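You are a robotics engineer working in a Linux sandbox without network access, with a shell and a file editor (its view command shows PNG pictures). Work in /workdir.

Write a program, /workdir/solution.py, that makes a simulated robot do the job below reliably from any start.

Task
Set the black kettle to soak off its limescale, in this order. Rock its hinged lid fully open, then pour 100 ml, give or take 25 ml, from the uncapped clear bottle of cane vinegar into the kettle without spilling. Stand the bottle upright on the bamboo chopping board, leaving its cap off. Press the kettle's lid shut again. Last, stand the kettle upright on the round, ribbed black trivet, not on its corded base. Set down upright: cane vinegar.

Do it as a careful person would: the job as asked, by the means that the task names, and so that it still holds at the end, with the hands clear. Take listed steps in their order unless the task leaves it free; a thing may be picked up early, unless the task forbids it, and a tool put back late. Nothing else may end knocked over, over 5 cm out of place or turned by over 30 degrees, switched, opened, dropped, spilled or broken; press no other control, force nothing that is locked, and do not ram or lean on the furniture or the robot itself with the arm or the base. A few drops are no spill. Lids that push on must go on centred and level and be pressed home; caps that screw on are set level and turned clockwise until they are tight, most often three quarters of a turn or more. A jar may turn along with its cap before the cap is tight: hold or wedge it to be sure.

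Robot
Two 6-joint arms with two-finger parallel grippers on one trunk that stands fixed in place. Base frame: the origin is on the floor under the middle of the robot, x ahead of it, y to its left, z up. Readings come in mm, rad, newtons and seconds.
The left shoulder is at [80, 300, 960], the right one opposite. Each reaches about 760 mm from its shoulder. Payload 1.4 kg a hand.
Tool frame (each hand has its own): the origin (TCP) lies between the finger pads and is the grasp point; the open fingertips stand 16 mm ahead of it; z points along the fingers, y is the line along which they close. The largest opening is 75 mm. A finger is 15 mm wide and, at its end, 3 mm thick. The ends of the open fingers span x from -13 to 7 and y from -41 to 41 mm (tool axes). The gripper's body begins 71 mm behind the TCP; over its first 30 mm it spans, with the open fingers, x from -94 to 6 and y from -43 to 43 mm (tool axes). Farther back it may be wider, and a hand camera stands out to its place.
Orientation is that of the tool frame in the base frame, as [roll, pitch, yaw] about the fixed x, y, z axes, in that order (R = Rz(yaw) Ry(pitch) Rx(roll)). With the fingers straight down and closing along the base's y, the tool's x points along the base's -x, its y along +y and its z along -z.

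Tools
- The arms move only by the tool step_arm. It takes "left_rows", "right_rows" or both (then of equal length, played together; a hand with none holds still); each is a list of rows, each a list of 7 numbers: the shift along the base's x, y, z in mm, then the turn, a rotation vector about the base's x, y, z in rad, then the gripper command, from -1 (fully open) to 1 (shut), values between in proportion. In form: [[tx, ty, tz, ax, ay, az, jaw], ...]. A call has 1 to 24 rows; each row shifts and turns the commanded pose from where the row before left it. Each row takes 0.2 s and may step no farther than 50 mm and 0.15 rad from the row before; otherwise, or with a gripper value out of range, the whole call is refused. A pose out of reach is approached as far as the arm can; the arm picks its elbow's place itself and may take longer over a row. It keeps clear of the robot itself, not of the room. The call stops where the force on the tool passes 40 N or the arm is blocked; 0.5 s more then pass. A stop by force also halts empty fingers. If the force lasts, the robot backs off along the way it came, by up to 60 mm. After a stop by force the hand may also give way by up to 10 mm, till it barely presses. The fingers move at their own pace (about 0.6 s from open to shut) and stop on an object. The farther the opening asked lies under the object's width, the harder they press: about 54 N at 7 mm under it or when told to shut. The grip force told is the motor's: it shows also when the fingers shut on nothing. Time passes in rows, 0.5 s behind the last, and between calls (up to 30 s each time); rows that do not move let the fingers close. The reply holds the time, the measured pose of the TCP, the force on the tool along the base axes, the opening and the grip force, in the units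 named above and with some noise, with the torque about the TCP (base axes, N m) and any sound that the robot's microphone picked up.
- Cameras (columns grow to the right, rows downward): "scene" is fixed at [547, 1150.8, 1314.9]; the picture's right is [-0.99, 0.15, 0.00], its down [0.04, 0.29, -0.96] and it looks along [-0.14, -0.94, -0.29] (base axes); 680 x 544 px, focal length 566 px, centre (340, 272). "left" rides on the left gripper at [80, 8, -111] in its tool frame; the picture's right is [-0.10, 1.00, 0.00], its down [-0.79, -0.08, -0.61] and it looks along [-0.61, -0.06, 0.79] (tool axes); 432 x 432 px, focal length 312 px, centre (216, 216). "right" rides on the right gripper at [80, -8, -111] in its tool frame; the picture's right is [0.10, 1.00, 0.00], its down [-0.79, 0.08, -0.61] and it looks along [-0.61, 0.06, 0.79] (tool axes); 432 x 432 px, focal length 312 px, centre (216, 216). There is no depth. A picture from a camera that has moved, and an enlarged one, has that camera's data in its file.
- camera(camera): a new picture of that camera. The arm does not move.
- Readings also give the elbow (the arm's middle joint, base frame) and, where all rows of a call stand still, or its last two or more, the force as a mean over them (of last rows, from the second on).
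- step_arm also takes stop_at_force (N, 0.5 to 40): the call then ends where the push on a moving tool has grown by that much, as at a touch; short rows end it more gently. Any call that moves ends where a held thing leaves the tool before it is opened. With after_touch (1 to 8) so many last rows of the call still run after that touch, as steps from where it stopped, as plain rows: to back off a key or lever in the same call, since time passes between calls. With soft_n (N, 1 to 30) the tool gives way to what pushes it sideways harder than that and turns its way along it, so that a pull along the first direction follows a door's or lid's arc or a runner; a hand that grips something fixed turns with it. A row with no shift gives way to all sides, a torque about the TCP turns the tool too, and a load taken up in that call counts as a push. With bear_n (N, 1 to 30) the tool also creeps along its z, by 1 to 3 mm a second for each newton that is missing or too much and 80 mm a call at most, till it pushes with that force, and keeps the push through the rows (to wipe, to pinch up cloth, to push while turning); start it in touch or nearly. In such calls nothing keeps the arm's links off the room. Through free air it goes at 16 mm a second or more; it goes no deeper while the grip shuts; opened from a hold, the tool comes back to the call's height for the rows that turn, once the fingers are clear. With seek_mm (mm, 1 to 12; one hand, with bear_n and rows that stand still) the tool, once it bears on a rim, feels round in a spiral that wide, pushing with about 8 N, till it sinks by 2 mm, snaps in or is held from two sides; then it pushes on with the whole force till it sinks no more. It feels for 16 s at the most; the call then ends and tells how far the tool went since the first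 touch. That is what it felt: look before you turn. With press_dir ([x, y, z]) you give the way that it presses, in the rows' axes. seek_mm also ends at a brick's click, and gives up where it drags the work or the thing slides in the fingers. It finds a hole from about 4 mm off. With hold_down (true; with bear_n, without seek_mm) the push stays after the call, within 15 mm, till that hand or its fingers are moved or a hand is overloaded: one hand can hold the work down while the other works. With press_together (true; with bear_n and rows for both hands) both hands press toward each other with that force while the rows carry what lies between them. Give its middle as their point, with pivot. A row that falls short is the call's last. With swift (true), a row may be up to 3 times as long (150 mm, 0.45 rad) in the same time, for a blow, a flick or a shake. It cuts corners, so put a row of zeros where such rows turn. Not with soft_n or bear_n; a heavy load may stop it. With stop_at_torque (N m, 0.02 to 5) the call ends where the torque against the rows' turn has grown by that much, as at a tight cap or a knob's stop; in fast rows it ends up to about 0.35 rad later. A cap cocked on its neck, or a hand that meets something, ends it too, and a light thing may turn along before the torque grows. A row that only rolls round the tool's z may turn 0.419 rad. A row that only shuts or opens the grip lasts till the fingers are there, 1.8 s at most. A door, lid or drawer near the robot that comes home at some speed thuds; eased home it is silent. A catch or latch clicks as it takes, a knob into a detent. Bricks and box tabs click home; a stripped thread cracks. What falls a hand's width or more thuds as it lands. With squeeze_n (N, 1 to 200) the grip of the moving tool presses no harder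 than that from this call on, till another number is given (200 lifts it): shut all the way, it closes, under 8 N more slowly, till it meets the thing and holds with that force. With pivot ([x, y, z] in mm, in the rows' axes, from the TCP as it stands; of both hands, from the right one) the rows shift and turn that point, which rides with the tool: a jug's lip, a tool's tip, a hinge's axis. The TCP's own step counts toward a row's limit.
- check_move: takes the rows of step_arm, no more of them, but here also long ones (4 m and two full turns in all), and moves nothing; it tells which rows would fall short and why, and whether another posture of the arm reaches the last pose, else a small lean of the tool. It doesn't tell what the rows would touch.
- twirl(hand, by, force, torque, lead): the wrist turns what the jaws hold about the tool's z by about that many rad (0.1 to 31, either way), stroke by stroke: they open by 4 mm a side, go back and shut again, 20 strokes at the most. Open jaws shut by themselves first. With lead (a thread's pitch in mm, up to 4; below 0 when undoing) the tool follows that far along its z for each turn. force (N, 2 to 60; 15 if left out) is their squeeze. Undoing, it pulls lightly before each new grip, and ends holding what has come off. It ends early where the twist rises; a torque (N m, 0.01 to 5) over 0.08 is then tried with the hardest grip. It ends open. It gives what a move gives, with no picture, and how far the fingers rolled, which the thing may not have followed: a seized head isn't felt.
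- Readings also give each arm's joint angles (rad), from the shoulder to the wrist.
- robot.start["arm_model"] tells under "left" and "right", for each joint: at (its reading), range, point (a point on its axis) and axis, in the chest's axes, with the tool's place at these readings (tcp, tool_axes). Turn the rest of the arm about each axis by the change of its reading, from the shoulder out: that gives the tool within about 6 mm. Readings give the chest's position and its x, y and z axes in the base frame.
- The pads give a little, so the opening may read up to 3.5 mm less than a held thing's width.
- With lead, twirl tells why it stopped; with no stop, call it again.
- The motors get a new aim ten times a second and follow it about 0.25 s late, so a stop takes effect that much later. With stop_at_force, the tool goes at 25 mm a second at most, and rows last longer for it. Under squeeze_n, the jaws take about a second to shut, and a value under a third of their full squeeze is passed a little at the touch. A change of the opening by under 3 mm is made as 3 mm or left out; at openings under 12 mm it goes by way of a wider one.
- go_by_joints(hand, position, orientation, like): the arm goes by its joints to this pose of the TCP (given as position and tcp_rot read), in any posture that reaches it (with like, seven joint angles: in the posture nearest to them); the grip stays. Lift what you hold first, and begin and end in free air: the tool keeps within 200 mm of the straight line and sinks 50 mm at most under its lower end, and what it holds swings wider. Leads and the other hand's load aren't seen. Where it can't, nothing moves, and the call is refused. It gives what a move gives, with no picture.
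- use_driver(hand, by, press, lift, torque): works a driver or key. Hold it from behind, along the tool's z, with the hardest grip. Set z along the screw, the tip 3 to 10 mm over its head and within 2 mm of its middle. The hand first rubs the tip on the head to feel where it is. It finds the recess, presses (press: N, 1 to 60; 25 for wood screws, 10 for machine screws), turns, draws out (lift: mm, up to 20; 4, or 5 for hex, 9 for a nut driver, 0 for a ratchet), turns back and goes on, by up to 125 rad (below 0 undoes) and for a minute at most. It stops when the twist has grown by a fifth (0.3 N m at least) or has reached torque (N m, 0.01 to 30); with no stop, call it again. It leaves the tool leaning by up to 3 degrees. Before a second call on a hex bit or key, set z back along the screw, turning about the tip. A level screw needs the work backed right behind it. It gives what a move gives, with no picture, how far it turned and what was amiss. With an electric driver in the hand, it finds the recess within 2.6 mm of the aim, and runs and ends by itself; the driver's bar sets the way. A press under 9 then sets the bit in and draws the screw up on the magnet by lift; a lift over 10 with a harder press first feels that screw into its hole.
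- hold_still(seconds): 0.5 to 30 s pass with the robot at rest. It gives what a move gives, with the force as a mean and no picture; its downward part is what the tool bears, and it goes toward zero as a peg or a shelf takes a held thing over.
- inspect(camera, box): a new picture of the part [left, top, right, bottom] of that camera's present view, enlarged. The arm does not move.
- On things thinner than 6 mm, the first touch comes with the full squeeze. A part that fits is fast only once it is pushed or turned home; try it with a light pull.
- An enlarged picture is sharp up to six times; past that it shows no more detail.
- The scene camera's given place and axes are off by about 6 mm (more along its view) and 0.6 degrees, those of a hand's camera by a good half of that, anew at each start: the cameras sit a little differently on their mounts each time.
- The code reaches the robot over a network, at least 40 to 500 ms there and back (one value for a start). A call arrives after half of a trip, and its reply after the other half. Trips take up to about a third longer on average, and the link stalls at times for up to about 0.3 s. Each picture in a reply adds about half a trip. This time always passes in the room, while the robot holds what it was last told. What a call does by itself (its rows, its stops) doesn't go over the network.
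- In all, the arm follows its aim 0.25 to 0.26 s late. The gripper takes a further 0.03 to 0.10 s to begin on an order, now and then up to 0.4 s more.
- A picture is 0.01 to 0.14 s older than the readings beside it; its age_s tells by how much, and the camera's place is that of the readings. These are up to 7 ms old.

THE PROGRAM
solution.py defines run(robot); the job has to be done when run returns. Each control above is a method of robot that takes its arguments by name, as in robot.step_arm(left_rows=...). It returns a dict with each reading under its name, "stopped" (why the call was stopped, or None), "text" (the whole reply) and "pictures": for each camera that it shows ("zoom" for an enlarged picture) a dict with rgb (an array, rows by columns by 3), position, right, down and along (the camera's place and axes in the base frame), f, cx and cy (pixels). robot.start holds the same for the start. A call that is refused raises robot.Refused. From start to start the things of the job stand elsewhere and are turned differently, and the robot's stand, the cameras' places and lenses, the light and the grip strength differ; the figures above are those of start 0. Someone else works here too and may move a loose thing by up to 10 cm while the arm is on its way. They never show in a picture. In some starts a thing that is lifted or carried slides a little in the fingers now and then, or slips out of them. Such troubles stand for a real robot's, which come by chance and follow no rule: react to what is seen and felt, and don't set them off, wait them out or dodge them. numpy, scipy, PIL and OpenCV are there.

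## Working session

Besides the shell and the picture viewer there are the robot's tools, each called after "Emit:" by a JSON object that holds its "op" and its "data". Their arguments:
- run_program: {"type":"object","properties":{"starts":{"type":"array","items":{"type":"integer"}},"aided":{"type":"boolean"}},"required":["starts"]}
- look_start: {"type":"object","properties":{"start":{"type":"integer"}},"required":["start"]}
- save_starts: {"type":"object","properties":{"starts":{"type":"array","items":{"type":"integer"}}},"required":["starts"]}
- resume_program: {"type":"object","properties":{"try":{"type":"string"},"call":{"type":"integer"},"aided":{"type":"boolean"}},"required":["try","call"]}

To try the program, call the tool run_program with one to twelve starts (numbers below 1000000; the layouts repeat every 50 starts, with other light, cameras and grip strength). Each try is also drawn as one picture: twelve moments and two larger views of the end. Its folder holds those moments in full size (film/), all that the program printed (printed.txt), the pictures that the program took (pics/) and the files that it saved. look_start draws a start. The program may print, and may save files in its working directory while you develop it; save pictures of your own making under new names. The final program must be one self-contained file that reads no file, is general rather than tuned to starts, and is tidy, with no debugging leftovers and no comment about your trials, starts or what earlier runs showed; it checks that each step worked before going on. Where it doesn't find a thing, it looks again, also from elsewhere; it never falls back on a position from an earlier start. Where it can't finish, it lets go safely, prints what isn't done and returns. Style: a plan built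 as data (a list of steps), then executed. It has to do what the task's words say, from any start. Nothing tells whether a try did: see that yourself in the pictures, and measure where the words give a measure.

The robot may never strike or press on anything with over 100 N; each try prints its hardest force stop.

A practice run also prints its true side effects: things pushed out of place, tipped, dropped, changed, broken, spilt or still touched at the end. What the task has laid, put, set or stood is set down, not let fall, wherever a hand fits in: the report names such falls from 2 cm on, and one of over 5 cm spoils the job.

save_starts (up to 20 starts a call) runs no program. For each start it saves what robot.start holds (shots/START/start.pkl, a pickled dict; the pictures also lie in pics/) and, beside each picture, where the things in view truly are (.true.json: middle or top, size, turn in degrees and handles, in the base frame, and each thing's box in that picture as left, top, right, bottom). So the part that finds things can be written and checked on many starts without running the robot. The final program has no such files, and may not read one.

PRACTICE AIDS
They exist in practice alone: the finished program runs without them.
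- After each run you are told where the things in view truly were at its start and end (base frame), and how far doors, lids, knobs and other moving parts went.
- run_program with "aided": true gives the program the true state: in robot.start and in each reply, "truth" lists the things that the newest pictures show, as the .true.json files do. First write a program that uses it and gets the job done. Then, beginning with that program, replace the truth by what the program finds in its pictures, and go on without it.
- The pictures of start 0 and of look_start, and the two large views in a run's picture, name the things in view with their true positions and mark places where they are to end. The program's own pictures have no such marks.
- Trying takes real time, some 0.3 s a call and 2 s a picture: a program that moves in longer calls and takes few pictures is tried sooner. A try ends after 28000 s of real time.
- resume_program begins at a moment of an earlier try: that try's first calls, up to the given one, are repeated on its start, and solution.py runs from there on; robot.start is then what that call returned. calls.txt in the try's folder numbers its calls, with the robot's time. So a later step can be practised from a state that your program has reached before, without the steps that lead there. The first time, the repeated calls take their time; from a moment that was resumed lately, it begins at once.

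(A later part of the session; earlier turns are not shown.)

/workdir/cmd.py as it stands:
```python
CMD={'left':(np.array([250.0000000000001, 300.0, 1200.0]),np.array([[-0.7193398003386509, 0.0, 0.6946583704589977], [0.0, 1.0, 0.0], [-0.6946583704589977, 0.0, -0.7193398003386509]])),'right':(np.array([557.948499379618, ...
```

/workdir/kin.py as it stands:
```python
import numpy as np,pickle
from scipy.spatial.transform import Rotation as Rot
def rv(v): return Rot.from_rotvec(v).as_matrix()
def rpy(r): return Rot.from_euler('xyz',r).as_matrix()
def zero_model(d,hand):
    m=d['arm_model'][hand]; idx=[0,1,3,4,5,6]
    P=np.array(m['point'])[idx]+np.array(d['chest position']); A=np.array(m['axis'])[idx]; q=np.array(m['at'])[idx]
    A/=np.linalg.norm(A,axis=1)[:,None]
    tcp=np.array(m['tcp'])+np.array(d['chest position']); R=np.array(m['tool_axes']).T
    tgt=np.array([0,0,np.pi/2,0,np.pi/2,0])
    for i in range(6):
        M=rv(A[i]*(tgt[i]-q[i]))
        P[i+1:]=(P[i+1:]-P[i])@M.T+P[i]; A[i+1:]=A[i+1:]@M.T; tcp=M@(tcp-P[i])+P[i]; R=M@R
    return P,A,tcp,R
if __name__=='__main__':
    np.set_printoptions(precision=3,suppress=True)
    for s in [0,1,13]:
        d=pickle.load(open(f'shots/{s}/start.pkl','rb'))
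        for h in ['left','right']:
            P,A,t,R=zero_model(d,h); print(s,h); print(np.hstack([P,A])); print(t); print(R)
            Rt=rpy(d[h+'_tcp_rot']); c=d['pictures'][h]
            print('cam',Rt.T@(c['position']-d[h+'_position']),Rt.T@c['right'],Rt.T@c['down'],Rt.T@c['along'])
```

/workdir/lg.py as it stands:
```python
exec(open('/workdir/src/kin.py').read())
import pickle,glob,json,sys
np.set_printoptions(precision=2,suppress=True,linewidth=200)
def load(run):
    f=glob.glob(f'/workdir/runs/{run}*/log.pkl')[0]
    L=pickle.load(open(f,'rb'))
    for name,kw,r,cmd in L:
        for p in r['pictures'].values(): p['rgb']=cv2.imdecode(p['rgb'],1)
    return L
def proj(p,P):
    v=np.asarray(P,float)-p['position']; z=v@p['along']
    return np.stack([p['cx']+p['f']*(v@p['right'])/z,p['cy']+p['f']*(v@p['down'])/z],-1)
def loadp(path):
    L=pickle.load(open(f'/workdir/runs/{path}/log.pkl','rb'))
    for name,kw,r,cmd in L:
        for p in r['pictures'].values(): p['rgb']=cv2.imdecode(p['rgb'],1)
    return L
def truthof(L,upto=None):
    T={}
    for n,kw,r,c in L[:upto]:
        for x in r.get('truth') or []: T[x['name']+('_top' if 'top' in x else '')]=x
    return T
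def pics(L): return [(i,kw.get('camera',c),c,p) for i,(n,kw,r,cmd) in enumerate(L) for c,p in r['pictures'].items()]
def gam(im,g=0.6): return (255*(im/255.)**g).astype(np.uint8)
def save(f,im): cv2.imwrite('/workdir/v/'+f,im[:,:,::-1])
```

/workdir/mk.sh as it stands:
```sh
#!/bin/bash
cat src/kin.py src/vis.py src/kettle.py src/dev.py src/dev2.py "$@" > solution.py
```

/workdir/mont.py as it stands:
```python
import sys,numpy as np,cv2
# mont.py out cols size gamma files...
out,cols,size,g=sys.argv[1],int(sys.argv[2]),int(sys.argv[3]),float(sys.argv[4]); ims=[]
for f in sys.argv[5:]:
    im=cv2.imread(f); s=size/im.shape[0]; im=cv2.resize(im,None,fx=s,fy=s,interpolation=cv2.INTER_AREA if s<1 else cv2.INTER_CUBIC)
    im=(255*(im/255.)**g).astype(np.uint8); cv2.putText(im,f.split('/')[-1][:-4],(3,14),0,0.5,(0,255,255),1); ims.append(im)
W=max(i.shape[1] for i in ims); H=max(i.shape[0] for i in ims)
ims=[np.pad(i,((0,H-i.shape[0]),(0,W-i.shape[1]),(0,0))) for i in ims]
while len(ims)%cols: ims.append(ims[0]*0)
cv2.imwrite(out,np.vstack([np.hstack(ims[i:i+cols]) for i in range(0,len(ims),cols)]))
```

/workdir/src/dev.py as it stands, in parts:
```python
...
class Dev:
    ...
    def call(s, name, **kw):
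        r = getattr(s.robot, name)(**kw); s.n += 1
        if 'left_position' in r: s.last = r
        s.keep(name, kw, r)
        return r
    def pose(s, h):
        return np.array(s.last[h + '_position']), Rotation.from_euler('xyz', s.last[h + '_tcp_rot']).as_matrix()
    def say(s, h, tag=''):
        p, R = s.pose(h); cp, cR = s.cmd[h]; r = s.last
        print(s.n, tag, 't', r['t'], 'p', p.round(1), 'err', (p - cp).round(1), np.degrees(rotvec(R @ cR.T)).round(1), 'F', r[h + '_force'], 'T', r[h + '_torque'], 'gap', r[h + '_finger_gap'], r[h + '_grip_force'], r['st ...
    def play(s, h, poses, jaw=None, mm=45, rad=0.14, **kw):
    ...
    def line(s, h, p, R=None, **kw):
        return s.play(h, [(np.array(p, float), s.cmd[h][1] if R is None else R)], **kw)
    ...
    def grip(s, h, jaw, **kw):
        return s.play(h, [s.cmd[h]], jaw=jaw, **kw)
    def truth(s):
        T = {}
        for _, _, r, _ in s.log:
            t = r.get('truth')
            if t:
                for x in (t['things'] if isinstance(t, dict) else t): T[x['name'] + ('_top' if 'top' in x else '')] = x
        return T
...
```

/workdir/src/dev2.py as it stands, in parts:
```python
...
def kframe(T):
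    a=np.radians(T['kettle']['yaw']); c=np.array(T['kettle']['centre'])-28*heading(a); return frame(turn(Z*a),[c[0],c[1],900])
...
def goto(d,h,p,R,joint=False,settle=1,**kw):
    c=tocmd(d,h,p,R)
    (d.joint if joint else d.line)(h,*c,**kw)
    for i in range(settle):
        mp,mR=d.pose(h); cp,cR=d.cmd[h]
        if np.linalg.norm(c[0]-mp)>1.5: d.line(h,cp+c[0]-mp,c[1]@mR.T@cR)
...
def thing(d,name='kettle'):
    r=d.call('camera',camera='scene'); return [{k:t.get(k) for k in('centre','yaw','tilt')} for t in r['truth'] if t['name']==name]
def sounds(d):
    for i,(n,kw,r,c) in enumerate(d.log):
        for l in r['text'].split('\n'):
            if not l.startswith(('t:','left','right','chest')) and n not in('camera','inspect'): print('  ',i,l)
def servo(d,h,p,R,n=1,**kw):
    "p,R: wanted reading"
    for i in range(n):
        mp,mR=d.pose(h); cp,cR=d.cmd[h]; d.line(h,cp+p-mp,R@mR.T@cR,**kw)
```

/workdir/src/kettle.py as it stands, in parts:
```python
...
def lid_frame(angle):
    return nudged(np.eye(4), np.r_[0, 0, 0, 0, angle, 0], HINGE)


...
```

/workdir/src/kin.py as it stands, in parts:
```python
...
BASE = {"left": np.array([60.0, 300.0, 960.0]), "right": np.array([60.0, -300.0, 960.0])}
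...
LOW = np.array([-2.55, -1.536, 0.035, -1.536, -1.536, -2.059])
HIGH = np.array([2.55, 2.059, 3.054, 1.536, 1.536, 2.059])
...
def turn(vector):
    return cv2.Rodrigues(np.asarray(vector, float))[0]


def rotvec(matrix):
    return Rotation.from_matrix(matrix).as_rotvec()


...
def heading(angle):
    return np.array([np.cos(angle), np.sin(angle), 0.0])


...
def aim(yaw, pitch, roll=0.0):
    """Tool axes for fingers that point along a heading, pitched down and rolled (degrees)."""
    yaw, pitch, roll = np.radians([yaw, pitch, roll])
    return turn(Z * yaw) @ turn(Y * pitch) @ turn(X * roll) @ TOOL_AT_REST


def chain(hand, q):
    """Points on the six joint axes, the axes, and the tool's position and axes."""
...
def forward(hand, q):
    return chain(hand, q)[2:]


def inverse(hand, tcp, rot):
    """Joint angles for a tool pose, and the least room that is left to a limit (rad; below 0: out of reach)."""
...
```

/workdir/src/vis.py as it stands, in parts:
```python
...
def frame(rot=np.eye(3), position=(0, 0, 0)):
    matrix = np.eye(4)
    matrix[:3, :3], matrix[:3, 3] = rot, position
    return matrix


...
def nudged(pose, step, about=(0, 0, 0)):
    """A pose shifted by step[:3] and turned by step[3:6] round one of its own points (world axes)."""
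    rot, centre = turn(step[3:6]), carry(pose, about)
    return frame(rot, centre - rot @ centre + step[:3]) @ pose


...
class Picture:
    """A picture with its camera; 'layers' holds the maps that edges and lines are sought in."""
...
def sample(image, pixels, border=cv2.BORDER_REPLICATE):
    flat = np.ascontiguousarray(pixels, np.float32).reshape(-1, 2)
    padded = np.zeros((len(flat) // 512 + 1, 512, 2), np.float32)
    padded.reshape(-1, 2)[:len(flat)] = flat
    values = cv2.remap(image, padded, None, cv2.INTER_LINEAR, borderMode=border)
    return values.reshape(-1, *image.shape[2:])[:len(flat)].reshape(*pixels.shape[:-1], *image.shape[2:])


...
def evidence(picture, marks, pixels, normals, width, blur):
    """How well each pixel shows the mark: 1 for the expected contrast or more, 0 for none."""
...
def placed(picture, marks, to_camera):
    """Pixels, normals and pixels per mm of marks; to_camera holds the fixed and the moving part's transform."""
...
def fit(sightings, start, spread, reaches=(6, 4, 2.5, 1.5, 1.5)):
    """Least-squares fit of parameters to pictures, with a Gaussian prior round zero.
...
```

View /workdir/runs/015_start0/film.png

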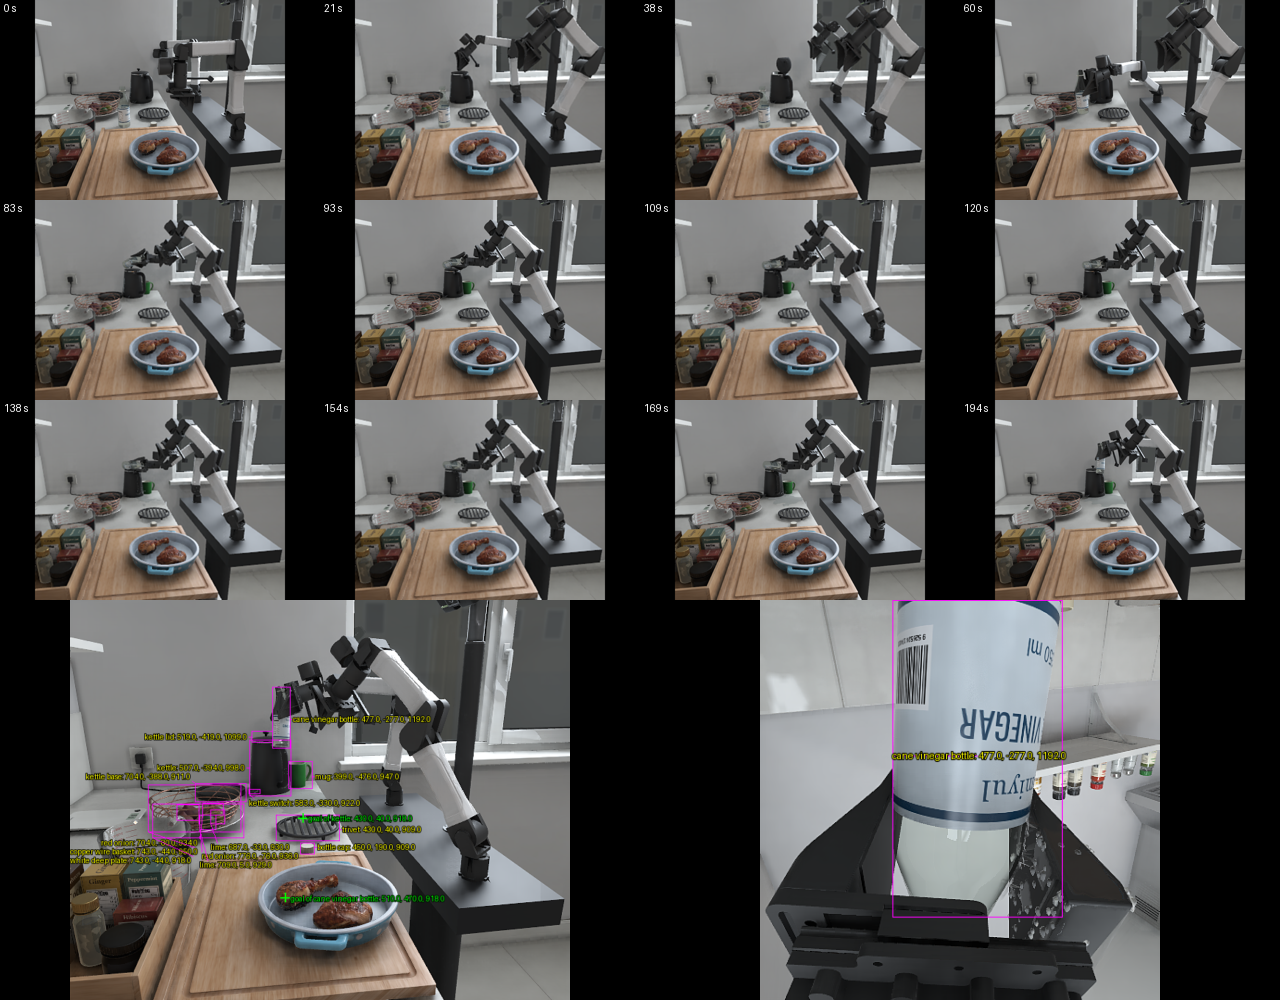

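```bash
cd /workdir && python3 mont.py v/m.png 4 430 0.8 $(ls runs/015_start0/pics/*zoom.png | sed -n '1p;3p;5p;7p;8p;9p;10p;11p') $(ls runs/015_start0/pics/*right.png | tail -11 | sed -n '1p;5p;8p;10p')
```

```text
(no output)
```

View /workdir/v/m.png

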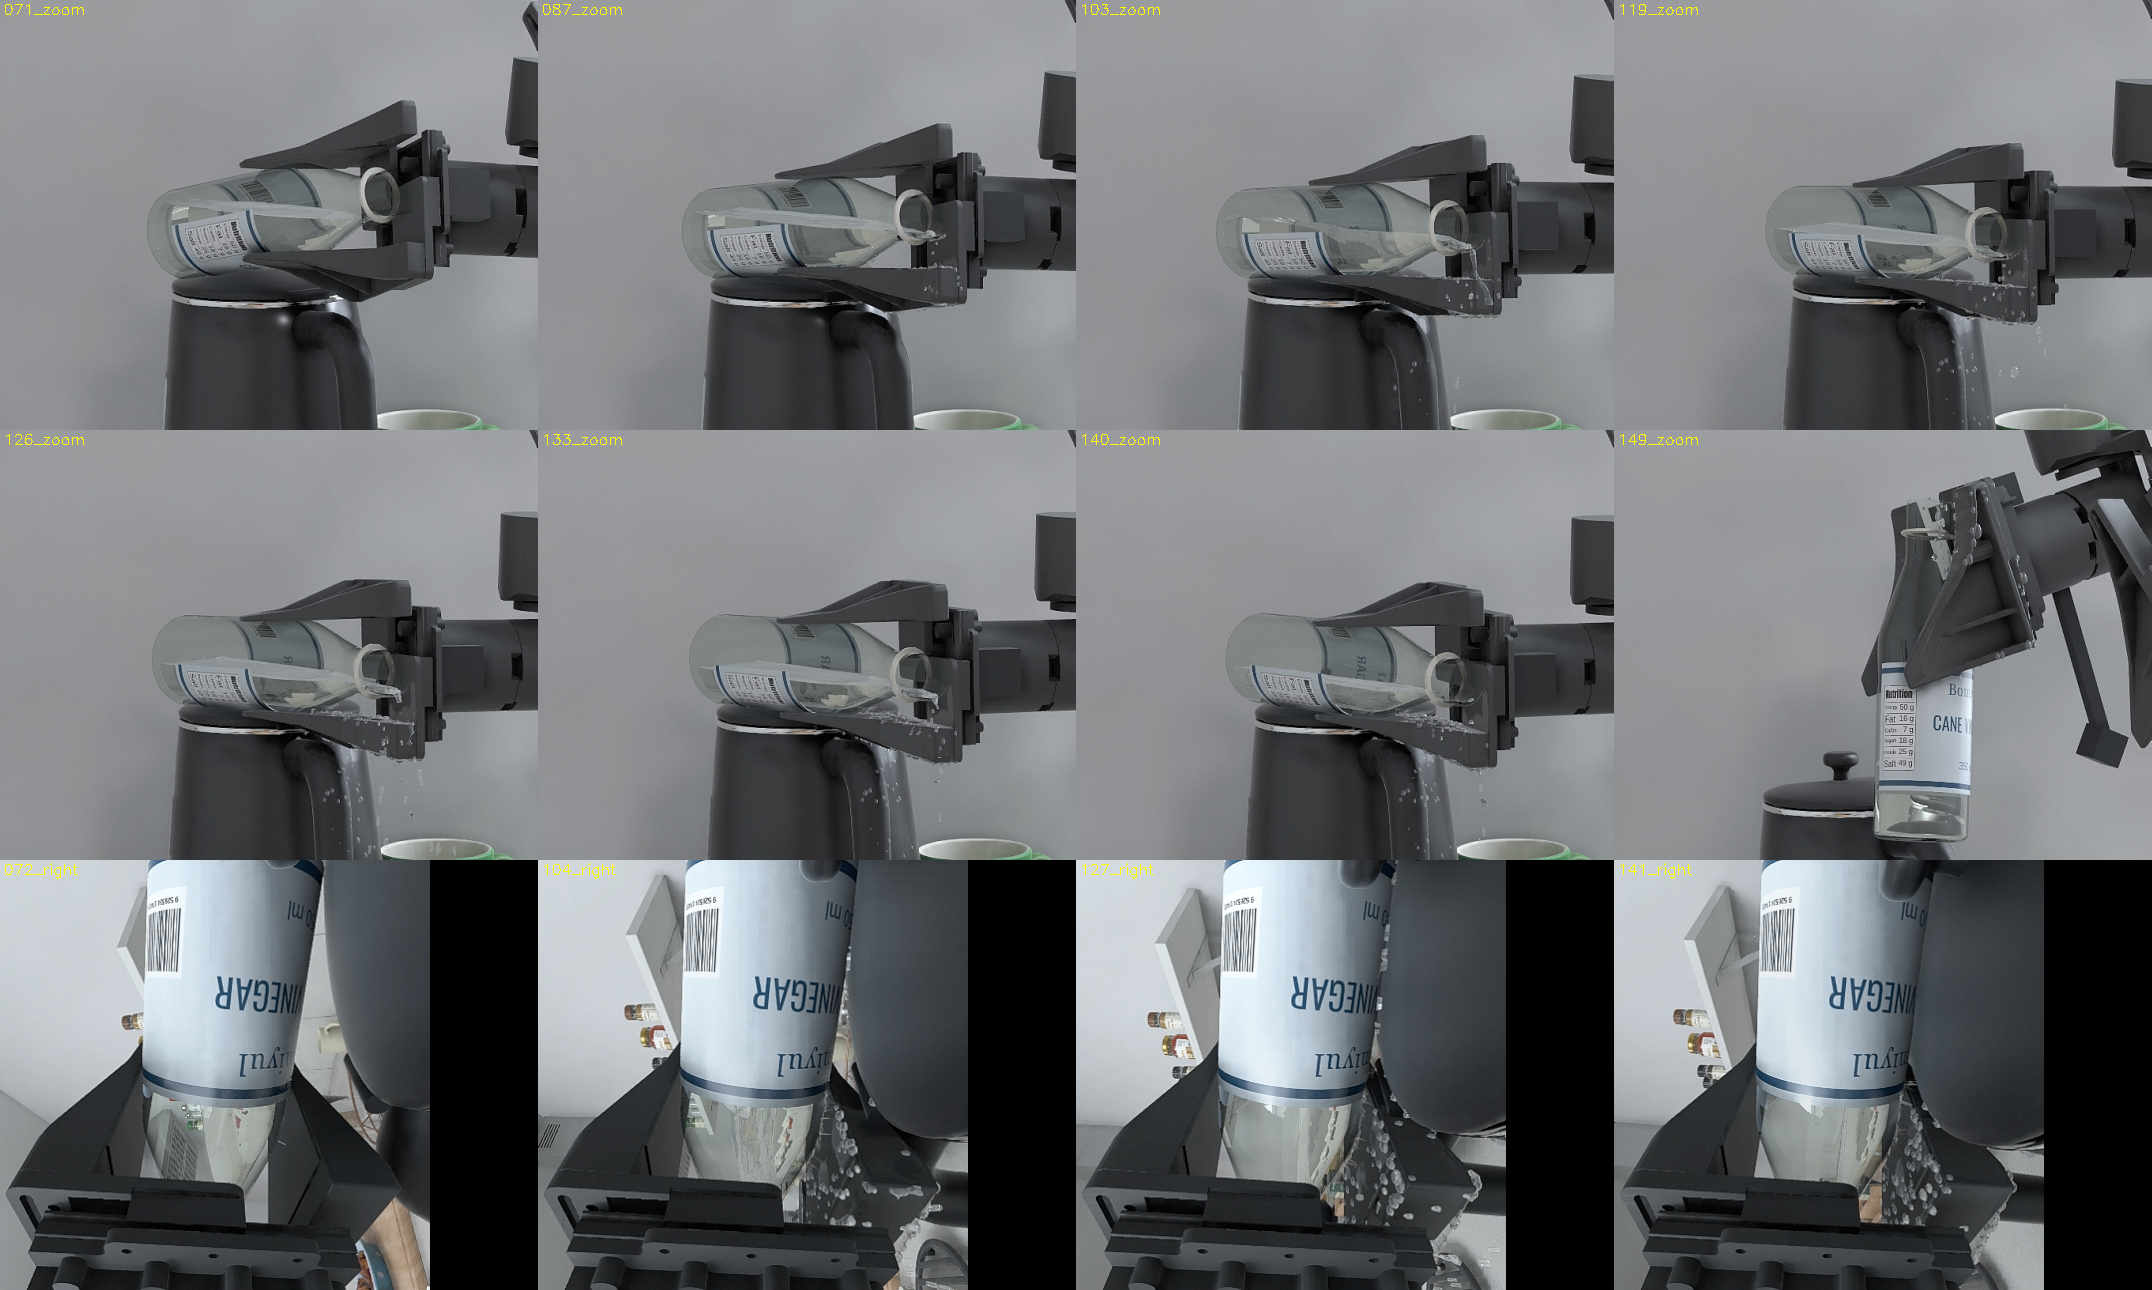

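```bash
cd /workdir && cat > e8.py <<'EOF'
def weigh(d,h,q,amp=0.06,n=4,cycles=2,tag=''):
    out=[]
    dq=np.array([0,1,1,1,0,0.])*amp*np.array([0,.5,.5,1.5,0,0])
    for c in range(cycles):
        for s in (1,-1):
            poses=[forward(h,q+s*dq*t) for t in (.5,1,1)]+[forward(h,q+s*dq*t) for t in np.linspace(1,0,n+1)[1:]]
            d.play(h,poses); a=np.degrees(inverse(h,*d.pose(h))[0]-q); za=d.pose(h)[0][2]
            r=d.call('hold_still',seconds=2); b=np.degrees(inverse(h,*d.pose(h))[0]-q)
            print(tag,s,a.round(2),b.round(2),round(za-forward(h,q)[0][2],1),round(d.pose(h)[0][2]-forward(h,q)[0][2],1),r[h+'_force'],r[h+'_torque'],[l for l in r['text'].split('\n') if 'mean' in l][:1] if c==0 and s==1 else '')
def main(d):
    d.cmd=dict(CMD); h='right'; d.err={'left':np.zeros(6),'right':np.array([2.78,1.28,1.06,-.01,.01,-.02])}
    sc=d.call('camera',camera='scene')['pictures']['scene']; T=d.truth(); K=kframe(T)
    B=np.array(T['cane vinegar bottle']['centre']); B[2]=1005
    R=aim(41,15); z=R[:,2]
    pw=np.array([520,-20,1200.]); qw=inverse(h,pw,aim(41,15))[0]
    d.line(h,d.cmd[h][0]+[0,0,60]); d.line(h,pw,aim(41,15)); weigh(d,h,qw,tag='empty'); 
    goto(d,h,B-z*60+[0,0,40],R,settle=0); goto(d,h,B-z*50,R)
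    goto(d,h,B+z*6,R); d.call('camera',camera=h); d.say(h,'at')
    d.grip(h,1,squeeze_n=200); d.say(h,'grip'); d.call('camera',camera=h)
    p,R=d.pose(h)
    for dz in (15,40,80): servo(d,h,p+[0,0,dz],R,mm=10); d.say(h,'lift')
    d.line(h,pw,aim(41,15),mm=15); print(thing(d,'cane vinegar bottle')); d.call('camera',camera=h)
    print('N',d.n)
    weigh(d,h,qw,tag='full',cycles=3); weigh(d,h,qw,n=12,tag='slow',cycles=2)
    sounds(d)
EOF
./mk.sh cmd.py e8.py
```

```text
(no output)
```

Emit:
{"op": "resume_program", "data": {"try": "014_start0", "call": 30, "aided": true}}

```text
start 0: the program ran to its end; ended at 149 s after 45 calls; force stops 0; side effects: vinegar is still touched; picture: runs/016_start0/film.png
truly, at the start (base frame, mm): kettle lid middle [484.0, -261.0, 1099.0], turned to -0.0 degrees (shut 0.0, open 82.0); cane vinegar bottle middle [594.0, 169.0, 1001.0], turned -107.0 degrees; kettle middle [469.0, -237.0, 998.0], turned 122.0 degrees; chopping board top [510.0, 470.0, 918.0], turned -90.0 degrees; trivet top [430.0, 40.0, 918.0], turned -90.0 degrees; bottle cap middle [450.0, 190.0, 909.0], turned -90.0 degrees; mug middle [430.0, -460.0, 947.0], turned -150.0 degrees; spotted baking dish middle [450.0, 500.0, 939.0], turned -105.0 degrees; browned chicken drumstick middle [480.0, 464.0, 947.0], turned -90.0 degrees; browned chicken thigh middle [434.0, 540.0, 946.0], turned -90.0 degrees; bamboo chopping board middle [515.0, 469.0, 914.0], turned -92.0 degrees; trivet middle [430.0, 40.0, 909.0], turned -90.0 degrees; kettle switch middle [539.0, -166.0, 922.0], turned to -0.0 degrees (shut 0.0, open 14.0)
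truly, at the end (base frame, mm): kettle lid middle [458.0, -218.0, 1156.0], turned to 81.9 degrees (shut 0.0, open 82.0); cane vinegar bottle middle [514.0, -28.0, 1158.0], turned -107.0 degrees; kettle middle [470.0, -236.0, 998.0], turned 121.0 degrees; chopping board top [510.0, 470.0, 918.0], turned -90.0 degrees; trivet top [430.0, 40.0, 918.0], turned -90.0 degrees; trivet middle [430.0, 40.0, 909.0], turned -90.0 degrees; kettle switch middle [540.0, -166.0, 922.0], turned to 0.0 degrees (shut 0.0, open 14.0); lime middle [687.0, -33.0, 930.0], turned -92.0 degrees; lime middle [709.0, 5.0, 929.0], turned -92.0 degrees; red onion middle [704.0, -80.0, 934.0], turned -92.0 degrees; copper wire basket middle [743.0, -44.0, 950.0], turned -90.0 degrees; bottle cap middle [450.0, 190.0, 909.0], turned -90.0 degrees; white deep plate middle [743.0, -44.0, 918.0], turned -90.0 degrees; red onion middle [776.0, -11.0, 933.0], turned -90.0 degrees; red onion middle [776.0, -76.0, 936.0], turned -90.0 degrees; spotted baking dish middle [450.0, 500.0, 939.0], turned -105.0 degrees
truly, parts that move: kettle lid turns from 0 (shut) to 82 (open) degrees: -0 at the start, -0 to 81.9 on the way, 81.9 at the end; kettle switch turns from 0 (shut) to 14 (open) degrees: -0 at the start, -0 to -0 on the way, 0 at the end
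 -0.5, 0.9] [0.0, -0.04, 0.03] 
empty 1 [0.01 0.86 0.24 0.54 0.05 0.13] [-0.01  0.89  0.07  0.57 -0.04  0.15] -11.7 -10.7 [-0.1, 0.4, -1.7] [0.02, 0.07, -0.07] 
empty -1 [-0.06 -0.53 -0.4  -0.71  0.16  0.17] [-0.01 -0.57 -0.28 -0.8  -0.01  0.21] 10.7 10.4 [0.4, 0.4, 2.2] [0.02, -0.05, -0.03] 
17 at t 79.4 p [ 595.5  170.8 1001.2] err [-0.8 -2.7  5.4] [ 0.7 -0.4 -0.1] F [-7.8, -8.2, -2.0] T [0.1, -0.04, -0.03] gap 75.1 0.2 None 
18 grip t 81.6 p [ 595.7  171.5 1002.2] err [-0.6 -2.   6.4] [ 0.7 -0.3  0. ] F [0.0, 0.0, 0.9] T [-0.05, 0.04, 0.01] gap 57.4 53.6 None 
20 lift t 83.3 p [ 595.3  170.2 1002.9] err [-1.  -3.3 -7.9] [-0.6  1.1  0. ] F [-12.5, -10.2, -4.2] T [0.13, -0.1, -0.04] gap 57.4 54.2 None 
21 lift t 84.9 p [ 593.5  169.5 1020.2] err [ -3.2  -5.3 -29.9] [-3.3  3.8  0.1] F [-13.8, -11.4, -6.3] T [0.12, -0.1, -0.02] gap 57.4 54.2 None 
22 lift t 86.8 p [ 595.5  171.5 1048.8] err [ -3.4  -5.3 -63.3] [-4.7  5.2  0. ] F [-0.7, -0.9, -3.6] T [0.05, -0.09, -0.02] gap 57.4 53.8 None 
[{'centre': [517.0, -23.0, 1148.0], 'yaw': -107.0, 'tilt': 7}]
N 25
full 1 [-0.05  0.47  7.62 -0.26 -0.36 -0.42] [ 0.04  0.51  7.54 -0.29 -0.38 -0.4 ] -63.2 -62.9 [3.1, 1.9, -1.6] [-0.03, 0.01, 0.02] ['left_mean force: [-0.05, 0.1, -0.32]']
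full -1 [-0.05 -0.82  7.12 -1.08 -0.14 -0.38] [-0.05 -0.74  7.01 -0.94 -0.15 -0.4 ] -44.8 -45.2 [0.9, 0.3, -0.6] [0.0, -0.05, 0.03] 
full 1 [-0.19  0.36  7.94 -0.51 -0.11 -0.47] [-0.13  0.29  8.03 -0.66 -0.16 -0.43] -63.8 -63.4 [1.6, 1.0, -3.1] [-0.02, 0.06, -0.01] 
full -1 [-0.19 -1.48  7.79 -1.5  -0.06 -0.45] [-0.15 -1.51  7.91 -1.59 -0.21 -0.39] -42.7 -43.0 [-0.8, -0.5, -1.5] [0.01, 0.0, 0.0] 
full 1 [-0.22  0.8   7.31  0.26 -0.26 -0.69] [-0.24  0.58  7.37  0.02 -0.16 -0.65] -65.6 -63.2 [3.6, 2.0, -1.4] [-0.07, 0.05, -0.08] 
full -1 [-0.14 -1.25  7.62 -1.39 -0.09 -0.33] [-0.19 -1.2   7.62 -1.37  0.06 -0.36] -43.8 -44.3 [0.6, 0.5, -1.2] [-0.01, -0.06, 0.0] 
slow 1 [-0.2   0.78  7.46  0.3  -0.2  -0.55] [-0.16  0.79  7.12  0.46 -0.17 -0.56] -66.7 -64.7 [0.0, 0.6, -5.3] [0.0, 0.0, -0.04] ['left_mean force: [-0.19, 0.2, -0.16]']
slow -1 [-0.31 -1.13  7.66 -1.71  0.13 -0.39] [-0.2  -1.09  7.54 -1.4  -0.09 -0.34] -44.0 -44.5 [-0.7, -0.5, -1.6] [0.03, -0.12, 0.02] 
slow 1 [-0.19  0.56  7.63 -0.65 -0.25 -0.34] [-0.18  0.54  7.62 -0.63 -0.25 -0.34] -62.7 -62.6 [2.6, 1.4, -2.4] [-0.05, 0.03, 0.02] 
slow -1 [-0.27 -0.88  6.97 -0.63 -0.14 -0.56] [-0.19 -0.91  7.03 -0.67 -0.2  -0.53] -44.7 -44.8 [-2.3, -0.6, -3.2] [0.07, -0.04, 0.03] 
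   0 taken
```

```bash
cd /workdir && cat runs/016_start0/printed.txt | cut -c1-250 | head -8; python3 -c "
exec(open('lg.py').read())
L=loadp('016_start0')
for i in (21,22,23,27): 
    n,kw,r,c=L[i]; print(i,n,[l for l in r['text'].split('\n') if not l.startswith('left')], inverse('right',*c['right']))
print(L[27][2].keys())
"
```

```text
empty 1 [ 0.14  0.84  0.5   0.54 -0.08  0.17] [ 0.16  0.87  0.37  0.62 -0.1   0.18] -13.5 -13.2 [1.0, 1.0, -1.0] [0.01, 0.05, -0.01] ['left_mean force: [0.01, 0.55, -0.76]']
empty -1 [ 0.16 -0.52 -0.24 -0.73 -0.09  0.03] [ 0.1  -0.46 -0.3  -0.6  -0.03  0.04] 9.3 8.8 [-1.6, -0.5, 0.9] [0.0, -0.04, 0.03] 
empty 1 [0.01 0.86 0.24 0.54 0.05 0.13] [-0.01  0.89  0.07  0.57 -0.04  0.15] -11.7 -10.7 [-0.1, 0.4, -1.7] [0.02, 0.07, -0.07] 
empty -1 [-0.06 -0.53 -0.4  -0.71  0.16  0.17] [-0.01 -0.57 -0.28 -0.8  -0.01  0.21] 10.7 10.4 [0.4, 0.4, 2.2] [0.02, -0.05, -0.03] 
17 at t 79.4 p [ 595.5  170.8 1001.2] err [-0.8 -2.7  5.4] [ 0.7 -0.4 -0.1] F [-7.8, -8.2, -2.0] T [0.1, -0.04, -0.03] gap 75.1 0.2 None 
18 grip t 81.6 p [ 595.7  171.5 1002.2] err [-0.6 -2.   6.4] [ 0.7 -0.3  0. ] F [0.0, 0.0, 0.9] T [-0.05, 0.04, 0.01] gap 57.4 53.6 None 
20 lift t 83.3 p [ 595.3  170.2 1002.9] err [-1.  -3.3 -7.9] [-0.6  1.1  0. ] F [-12.5, -10.2, -4.2] T [0.13, -0.1, -0.04] gap 57.4 54.2 None 
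21 lift t 84.9 p [ 593.5  169.5 1020.2] err [ -3.2  -5.3 -29.9] [-3.3  3.8  0.1] F [-13.8, -11.4, -6.3] T [0.12, -0.1, -0.02] gap 57.4 54.2 None 
21 step_arm ['t: 84.9', 'right_position: [593.5, 169.5, 1020.2]', 'right_tcp_rot: [3.096, 1.253, -2.48]', 'right_force: [-13.8, -11.4, -6.3]', 'right_torque: [0.12, -0.1, -0.02]', 'right_finger_gap: 57.4', 'right_grip_force: 54.2', 'right_joint angles: [0.724, 1.04, 0.0, 0.597, 0.251, 1.585, 0.019]', 'right_elbow: [246.1, -135.8, 1094.0]', "right joints allow a turn about the tool's z of: [1.92, -2.094]", 'chest position: [0.1, -0.0, 959.9]', 'chest axes: [[1.0, 0.0, -0.0001], [0.0, 1.0, 0.0], [0.0001, 0.0, 1.0]]'] (array([ 0.73,  1.03,  0.58,  0.19, -0.02,  0.02]), np.float64(0.015497945983242403))
22 step_arm ['t: 86.8', 'right_position: [595.5, 171.5, 1048.8]', 'right_tcp_rot: [3.086, 1.283, -2.494]', 'right_force: [-0.7, -0.9, -3.6]', 'right_torque: [0.05, -0.09, -0.02]', 'right_finger_gap: 57.4', 'right_grip_force: 53.8', 'right_joint angles: [0.724, 1.126, 0.0, 0.339, 0.393, 1.588, 0.023]', 'right_elbow: [252.8, -128.9, 1074.1]', 'right hand out of reach, approached as far as the arm can: row 5 (row 5: the arm is stretched; short by 10.0 mm and 0.017 rad)', "right joints allow a turn about the tool's z of: [0.524, -0.524]", 'chest position: [-0.0, -0.0, 959.9]', 'chest axes: [[1.0, 0.0, 0.0], [0.0, 1.0, 0.0], [0.0, 0.0, 1.0]]'] (array([ 0.73,  1.11,  0.24,  0.39, -0.02,  0.02]), np.float64(-0.15062185063779))
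23 step_arm ['t: 90.8', 'right_position: [519.6, -21.4, 1146.5]', 'right_tcp_rot: [3.082, 1.206, -2.489]', 'right_force: [4.6, 2.6, 0.1]', 'right_torque: [0.05, -0.07, -0.08]', 'right_finger_gap: 57.4', 'right_grip_force: 54.1', 'right_joint angles: [0.483, 0.253, 0.0, 1.325, 0.365, 1.353, -0.063]', 'right_elbow: [135.9, -260.0, 1216.1]', "right joints allow a turn about the tool's z of: [2.094, -1.92]", 'chest position: [-0.0, -0.0, 959.9]', 'chest axes: [[1.0, 0.0, 0.0], [0.0, 1.0, 0.0], [0.0, 0.0, 1.0]]'] (array([ 0.48,  0.25,  1.2 ,  0.39,  0.22, -0.06]), np.float64(0.5234684729321657))
27 hold_still ['t: 96.7', 'right_position: [517.4, -22.5, 1137.1]', 'right_tcp_rot: [3.084, 1.176, -2.484]', 'right_force: [3.1, 1.9, -1.6]', 'right_mean force: [2.5, 1.47, -2.34]', 'right_torque: [-0.03, 0.01, 0.02]', 'right_finger_gap: 57.4', 'right_grip_force: 54.1', 'right_joint angles: [0.483, 0.257, 0.0, 1.333, 0.382, 1.353, -0.068]', 'right_elbow: [137.0, -260.1, 1215.1]', 'chest position: [-0.0, -0.0, 959.9]', 'chest axes: [[1.0, 0.0, 0.0], [0.0, 1.0, 0.0], [0.0, 0.0, 1.0]]'] (array([ 0.48,  0.25,  1.2 ,  0.39,  0.22, -0.06]), np.float64(0.5234684729321657))
dict_keys(['stopped', 'text', 't', 'left_position', 'left_tcp_rot', 'left_force', 'left_mean force', 'left_torque', 'left_finger_gap', 'left_grip_force', 'left_joint angles', 'left_elbow', 'right_position', 'right_tcp_rot', 'right_force', 'right_mean force', 'right_torque', 'right_finger_gap', 'right_grip_force', 'right_joint angles', 'right_elbow', 'chest position', 'chest axes', 'truth', 'pictures'])
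```

```bash
cd /workdir && cat > src/arm.py <<'EOF'


# ---------------------------------------------------------------- moving an arm

STIFFNESS = np.array([80.0, 80.0, 80.0, 10.0, 10.0, 10.0])
SAFE_LOW = np.maximum(LOW + 0.01, [-9, -9, 0.42, -9, -9, -9])
SAFE_HIGH = HIGH - 0.01


class Trouble(Exception):
    """A step did not go as planned."""


def pose_of_joints(hand, q):
    return frame(*forward(hand, q)[::-1])


def joints_of_pose(hand, pose):
    return inverse(hand, pose[:3, 3], pose[:3, :3])


def between(a, b, share):
    rot = turn(share * rotvec(b[:3, :3] @ a[:3, :3].T)) @ a[:3, :3]
    return frame(rot, a[:3, 3] + share * (b[:3, 3] - a[:3, 3]))


def apart(a, b):
    return np.linalg.norm(b[:3, 3] - a[:3, 3]), np.linalg.norm(rotvec(b[:3, :3] @ a[:3, :3].T))


def shifted(pose, shift):
    return frame(position=shift) @ pose


def sag(hand, q, weight, centre):
    """How far each joint gives under a weight (N) that hangs at a point of the tool frame."""
    points, axes, tcp, rot = chain(hand, q)
    torque = (np.cross(tcp + rot @ centre - points, -weight * Z) * axes).sum(1) / 1000
    return torque / STIFFNESS


class Arm:
    """One arm. Poses are true ones: 'error' is what the camera has shown the readings to be off by."""

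    def __init__(self, link, hand):
        self.link, self.hand = link, hand
        self.error, self.trim = np.zeros(6), np.zeros(6)
        self.weight, self.centre = 0.0, np.zeros(3)
        self.jaw, self.order = -1.0, self.read()
        self.goal = self.pose()

    def reading(self, name):
        return self.link.state[f"{self.hand}_{name}"]

    def read(self):
        return frame(Rotation.from_euler("xyz", self.reading("tcp_rot")).as_matrix(), self.reading("position"))

    def joints(self):
        return joints_of_pose(self.hand, self.read())[0]

    def pose(self):
        read = self.read()
        return frame(read[:3, :3] @ turn(self.error[3:]), read[:3, 3] + self.error[:3])

    def solve(self, pose):
        return inverse(self.hand, pose[:3, 3] - self.error[:3], pose[:3, :3] @ turn(-self.error[3:]))

    def order_for(self, pose, share=1.0):
        q = self.solve(pose)[0]
        return q + self.trim - sag(self.hand, q, share * self.weight, self.centre)

    def send(self, orders, step=40.0, swing=0.12, **options):
        """Run through joint orders in rows of at most so many mm and rad. Returns why it stopped, or None."""
        poses, rows = [self.order], []
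        for q in orders:
            start, end = poses[-1], pose_of_joints(self.hand, np.clip(q, SAFE_LOW, SAFE_HIGH))
            length, angle = apart(start, end)
            count = max(1, int(np.ceil(max(length / step, angle / swing))))
            poses += [between(start, end, (k + 1) / count) for k in range(count)]
        for a, b in zip(poses, poses[1:]):
            rows.append([*(b - a)[:3, 3].tolist(), *rotvec(b[:3, :3] @ a[:3, :3].T).tolist(), self.jaw])
        for first in range(0, len(rows), 24):
            reply = self.link.call("step_arm", **{f"{self.hand}_rows": rows[first:first + 24]}, **options)
            self.order = poses[min(first + 24, len(rows))]
            if reply["stopped"] or "out of reach" in reply["text"]:
                self.order, self.goal, self.trim = self.read(), self.pose(), np.zeros(6)
                return reply["stopped"] or "out of reach"
        return None

    def follow(self, poses, step=40.0, swing=0.12, **options):
        """Go in straight lines from pose to pose."""
        path = [self.goal]
        for end in poses:
            length, angle = apart(path[-1], end)
            count = max(1, int(np.ceil(max(length / step, angle / swing) / 0.85)))
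            path += [between(path[-1], end, (k + 1) / count) for k in range(count)]
        self.goal = path[-1]
        return self.send([self.order_for(pose) for pose in path[1:]], min(49.0, 1.5 * step), min(0.148, 1.5 * swing), **options)

    def swing_to(self, pose, pace=0.08, **options):
        """Go with all joints turning evenly."""
        self.trim = np.zeros(6)
        start, end = joints_of_pose(self.hand, self.order)[0], self.order_for(pose)
        count = max(1, int(np.ceil(np.abs(end - start).max() / pace)))
        self.goal = pose
        return self.send([start + (end - start) * (k + 1) / count for k in range(count)], 49.0, 0.148, **options)

    def settle(self, within=1.5, tries=3, gain=0.9):
        """Take up what the soft joints are short of the goal."""
        for _ in range(tries):
            length, angle = apart(self.pose(), self.goal)
            if length < within and angle < within / 120:
                break
            self.trim = self.trim + gain * (self.solve(self.goal)[0] - self.joints())
            self.send([self.order_for(self.goal)], 12.0, 0.05)
        return apart(self.pose(), self.goal)[0]

    def grip(self, jaw, **options):
        self.jaw = float(jaw)
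        self.link.call("step_arm", **{f"{self.hand}_rows": [[0.0] * 6 + [self.jaw]]}, **options)
        return self.reading("finger_gap")
EOF
cat > src/dev3.py <<'EOF'

import pickle
class Link:
    def __init__(s, robot):
        s.robot = robot; s.state = robot.start; s.log = [('start', {}, dict(robot.start), {})]; s.n = 0; s.arms = {}
    def call(s, name, **kw):
        r = getattr(s.robot, name)(**kw); s.n += 1
        if 'left_position' in r: s.state = r
        if r.get('stopped') or 'out of reach' in r['text']: print('  !!', s.n, r.get('stopped') or 'out of reach')
        if 'heard' in r['text']: print('  heard', s.n, [l for l in r['text'].split('\n') if 'heard' in l])
        s.log.append((name, kw, dict(r), {}))
        return r
    def mark(s, tag=''):
        s.log[-1][3].update({h: {k: v for k, v in a.__dict__.items() if k != 'link'} for h, a in s.arms.items()}); print('MARK', s.n, tag)
    def save(s):
        out = []
        for name, kw, r, cmd in s.log:
            r = dict(r); r['pictures'] = {c: {k: (cv2.imencode('.png', v)[1] if k == 'rgb' else v) for k, v in p.items()} for c, p in (r.get('pictures') or {}).items()}
            out.append((name, kw, r, cmd))
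        pickle.dump(out, open('log.pkl', 'wb'))
    def truth(s):
        T = {}
        for _, _, r, _ in s.log:
            for x in r.get('truth') or []: T[x['name'] + ('_top' if 'top' in x else '')] = x
        return T
    def thing(s, name='kettle'):
        s.call('camera', camera='scene'); t = s.truth()[name]; return {k: t[k] for k in ('centre', 'yaw', 'tilt', 'now') if k in t}
    def zoom(s, P, half=150, cam='scene'):
        pic = [r['pictures'][cam] for n, k, r, c in s.log if cam in (r.get('pictures') or {})][-1]
        v = np.asarray(P, float) - pic['position']; z = v @ pic['along']; c = [pic['cx'] + pic['f'] * (v @ pic['right']) / z, pic['cy'] + pic['f'] * (v @ pic['down']) / z]
        r = half * pic['f'] / z; H, W = pic['rgb'].shape[:2]
        return s.call('inspect', camera=cam, box=[int(max(0, c[0] - r)), int(max(0, c[1] - r)), int(min(W, c[0] + r)), int(min(H, c[1] + r))])['pictures']['zoom']
def say(a, tag=''):
    e = a.pose(); g = a.goal
    print(a.link.n, tag, 't', a.link.state['t'], 'p', e[:3, 3].round(1), 'off', (e - g)[:3, 3].round(1), np.degrees(rotvec(e[:3, :3] @ g[:3, :3].T)).round(1), 'lag %.0f' % apart(a.read(), a.order)[0], 'dq', np.degrees(a.joints() - joints_of_pose(a.hand, a.order)[0]).round(1), 'F', a.reading('force'), 'gap', a.reading('finger_gap'))
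def ready(a):
    p = a.goal.copy(); p[0, 3] = min(p[0, 3], 250); a.follow([p]); a.swing_to(frame(aim(0, 46), [250, BASE[a.hand][1], 1200]))
def kframe(T):
    a=np.radians(T['kettle']['yaw']); c=np.array(T['kettle']['centre'])-28*heading(a); return frame(turn(Z*a),[c[0],c[1],900])
def grip_mask(shape=(432,432)):
    m=np.zeros(shape,np.uint8); m[305:]=1
    cv2.fillPoly(m,[np.array([[0,290],[125,160],[150,160],[150,310],[0,310]]),np.array([[280,310],[280,160],[310,160],[432,290],[432,310]])],1)
    return m
def coarse(pic,marks,tc,rng,blur=2.0):
    best=0
    d=np.stack(np.meshgrid(*[np.arange(-rng,rng+1,2.)]*2),-1).reshape(-1,1,2)
    for m in marks:
        px,n,sc=placed(pic,m,tc); pr=px+d
        best=best+(np.tanh(evidence(pic,m,pr,n,(m.width*sc)[:,None],blur))*sample(pic.seen,pr,cv2.BORDER_CONSTANT)).sum(1)
    return d[np.argmax(best),0]
def hand_fix(a,W,marks_of,lid=0.0):
    h=a.hand; pic=Picture(a.link.call('camera',camera=h)['pictures'][h],grip_mask())
    read=a.read(); mount=np.linalg.inv(read)@pic.pose
    g=a.pose(); first=not a.error.any()
    def pose_of(x):
        t=np.linalg.inv(nudged(g,x)@mount)@W; return t,t@lid_frame(lid)
    x=np.zeros(6); dd=coarse(pic,marks_of(pose_of(x)),pose_of(x),30 if first else 12)
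    best=None
    for k in (0,1):
        x=np.zeros(6); x[3:]=k*pic.pose[:3,:3]@[dd[1]/pic.f,-dd[0]/pic.f,0]
        res=fit([(pic,marks_of,pose_of)],x,np.array([5,5,5,.04,.04,.04])*(1 if first else .5),(10,8,6,4,3,2,1.5))
        if best is None or res[1][0]>best[1][0]: best=res
    x,sh,C=best; true=nudged(g,x); old=a.solve(a.goal)[0]
    a.error=np.r_[(true-read)[:3,3],rotvec(read[:3,:3].T@true[:3,:3])]
    print('fix',h,np.round(sh,2),'tcp err',a.error[:3].round(1),'rot',np.degrees(a.error[3:]).round(1))
def run(robot):
    np.set_printoptions(precision=2, suppress=True, linewidth=200)
    d = Link(robot); d.arms = {h: Arm(d, h) for h in BASE}
    if 'STATE' in globals():
        for h, v in pickle.loads(STATE).items(): d.arms[h].__dict__.update(v)
    try: main(d, d.arms['left'], d.arms['right'])
    finally: d.save()
EOF
cat > mk.sh <<'EOF'
#!/bin/bash
cat src/kin.py src/vis.py src/arm.py src/kettle.py src/dev3.py "$@" > solution.py
EOF
cat > res.py <<'EOF'
# res.py run call : prints a line that restores the arms' state of that moment
import pickle,sys
L=pickle.load(open(f'/workdir/runs/{sys.argv[1]}/log.pkl','rb')); c=L[int(sys.argv[2])][3]
assert c
print('STATE=',repr(pickle.dumps(c)))
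EOF
cat > e9.py <<'EOF'
def lift(a,weight,centre,up,back=0):
    a.weight,a.centre=weight,np.array(centre,float); g=a.goal
    a.send([a.order_for(g,s) for s in (.25,.5,.75,1)],10,.04)
    a.follow([shifted(g,Z*up-back*g[:3,2])],12)
def main(d,l,r):
    ready(r); ready(l); d.call('camera',camera='scene'); T=d.truth()
    B=np.array(T['cane vinegar bottle']['centre']); B[2]=1000
    hd=np.degrees(np.arctan2(B[1]-300,B[0]-60)); R=aim(hd,8); z=R[:,2]; a=l
    a.swing_to(frame(aim(hd,25),B-z*120+[0,0,90]))
    a.follow([frame(R,B-z*60)]); a.settle(); say(a,'pre'); d.call('camera',camera='left')
    a.follow([frame(R,B+z*6)],15); a.settle(); say(a,'at'); d.call('camera',camera='left')
    a.grip(1,squeeze_n=200); say(a,'grip'); d.call('camera',camera='left')
    lift(a,3.5,[45,0,-10],80); say(a,'lift'); print(d.thing('cane vinegar bottle'))
    a.trim[:]=0; a.follow([frame(aim(-20,5),[660,80,1120])],15); say(a,'pose'); d.mark()
    for i in range(12): d.call('hold_still',seconds=2); print(d.state['t'],np.degrees(a.joints()-joints_of_pose(a.hand,a.order)[0]),a.read()[:3,3],a.reading('mean force'))
EOF
./mk.sh e9.py
```

```text
(no output)
```

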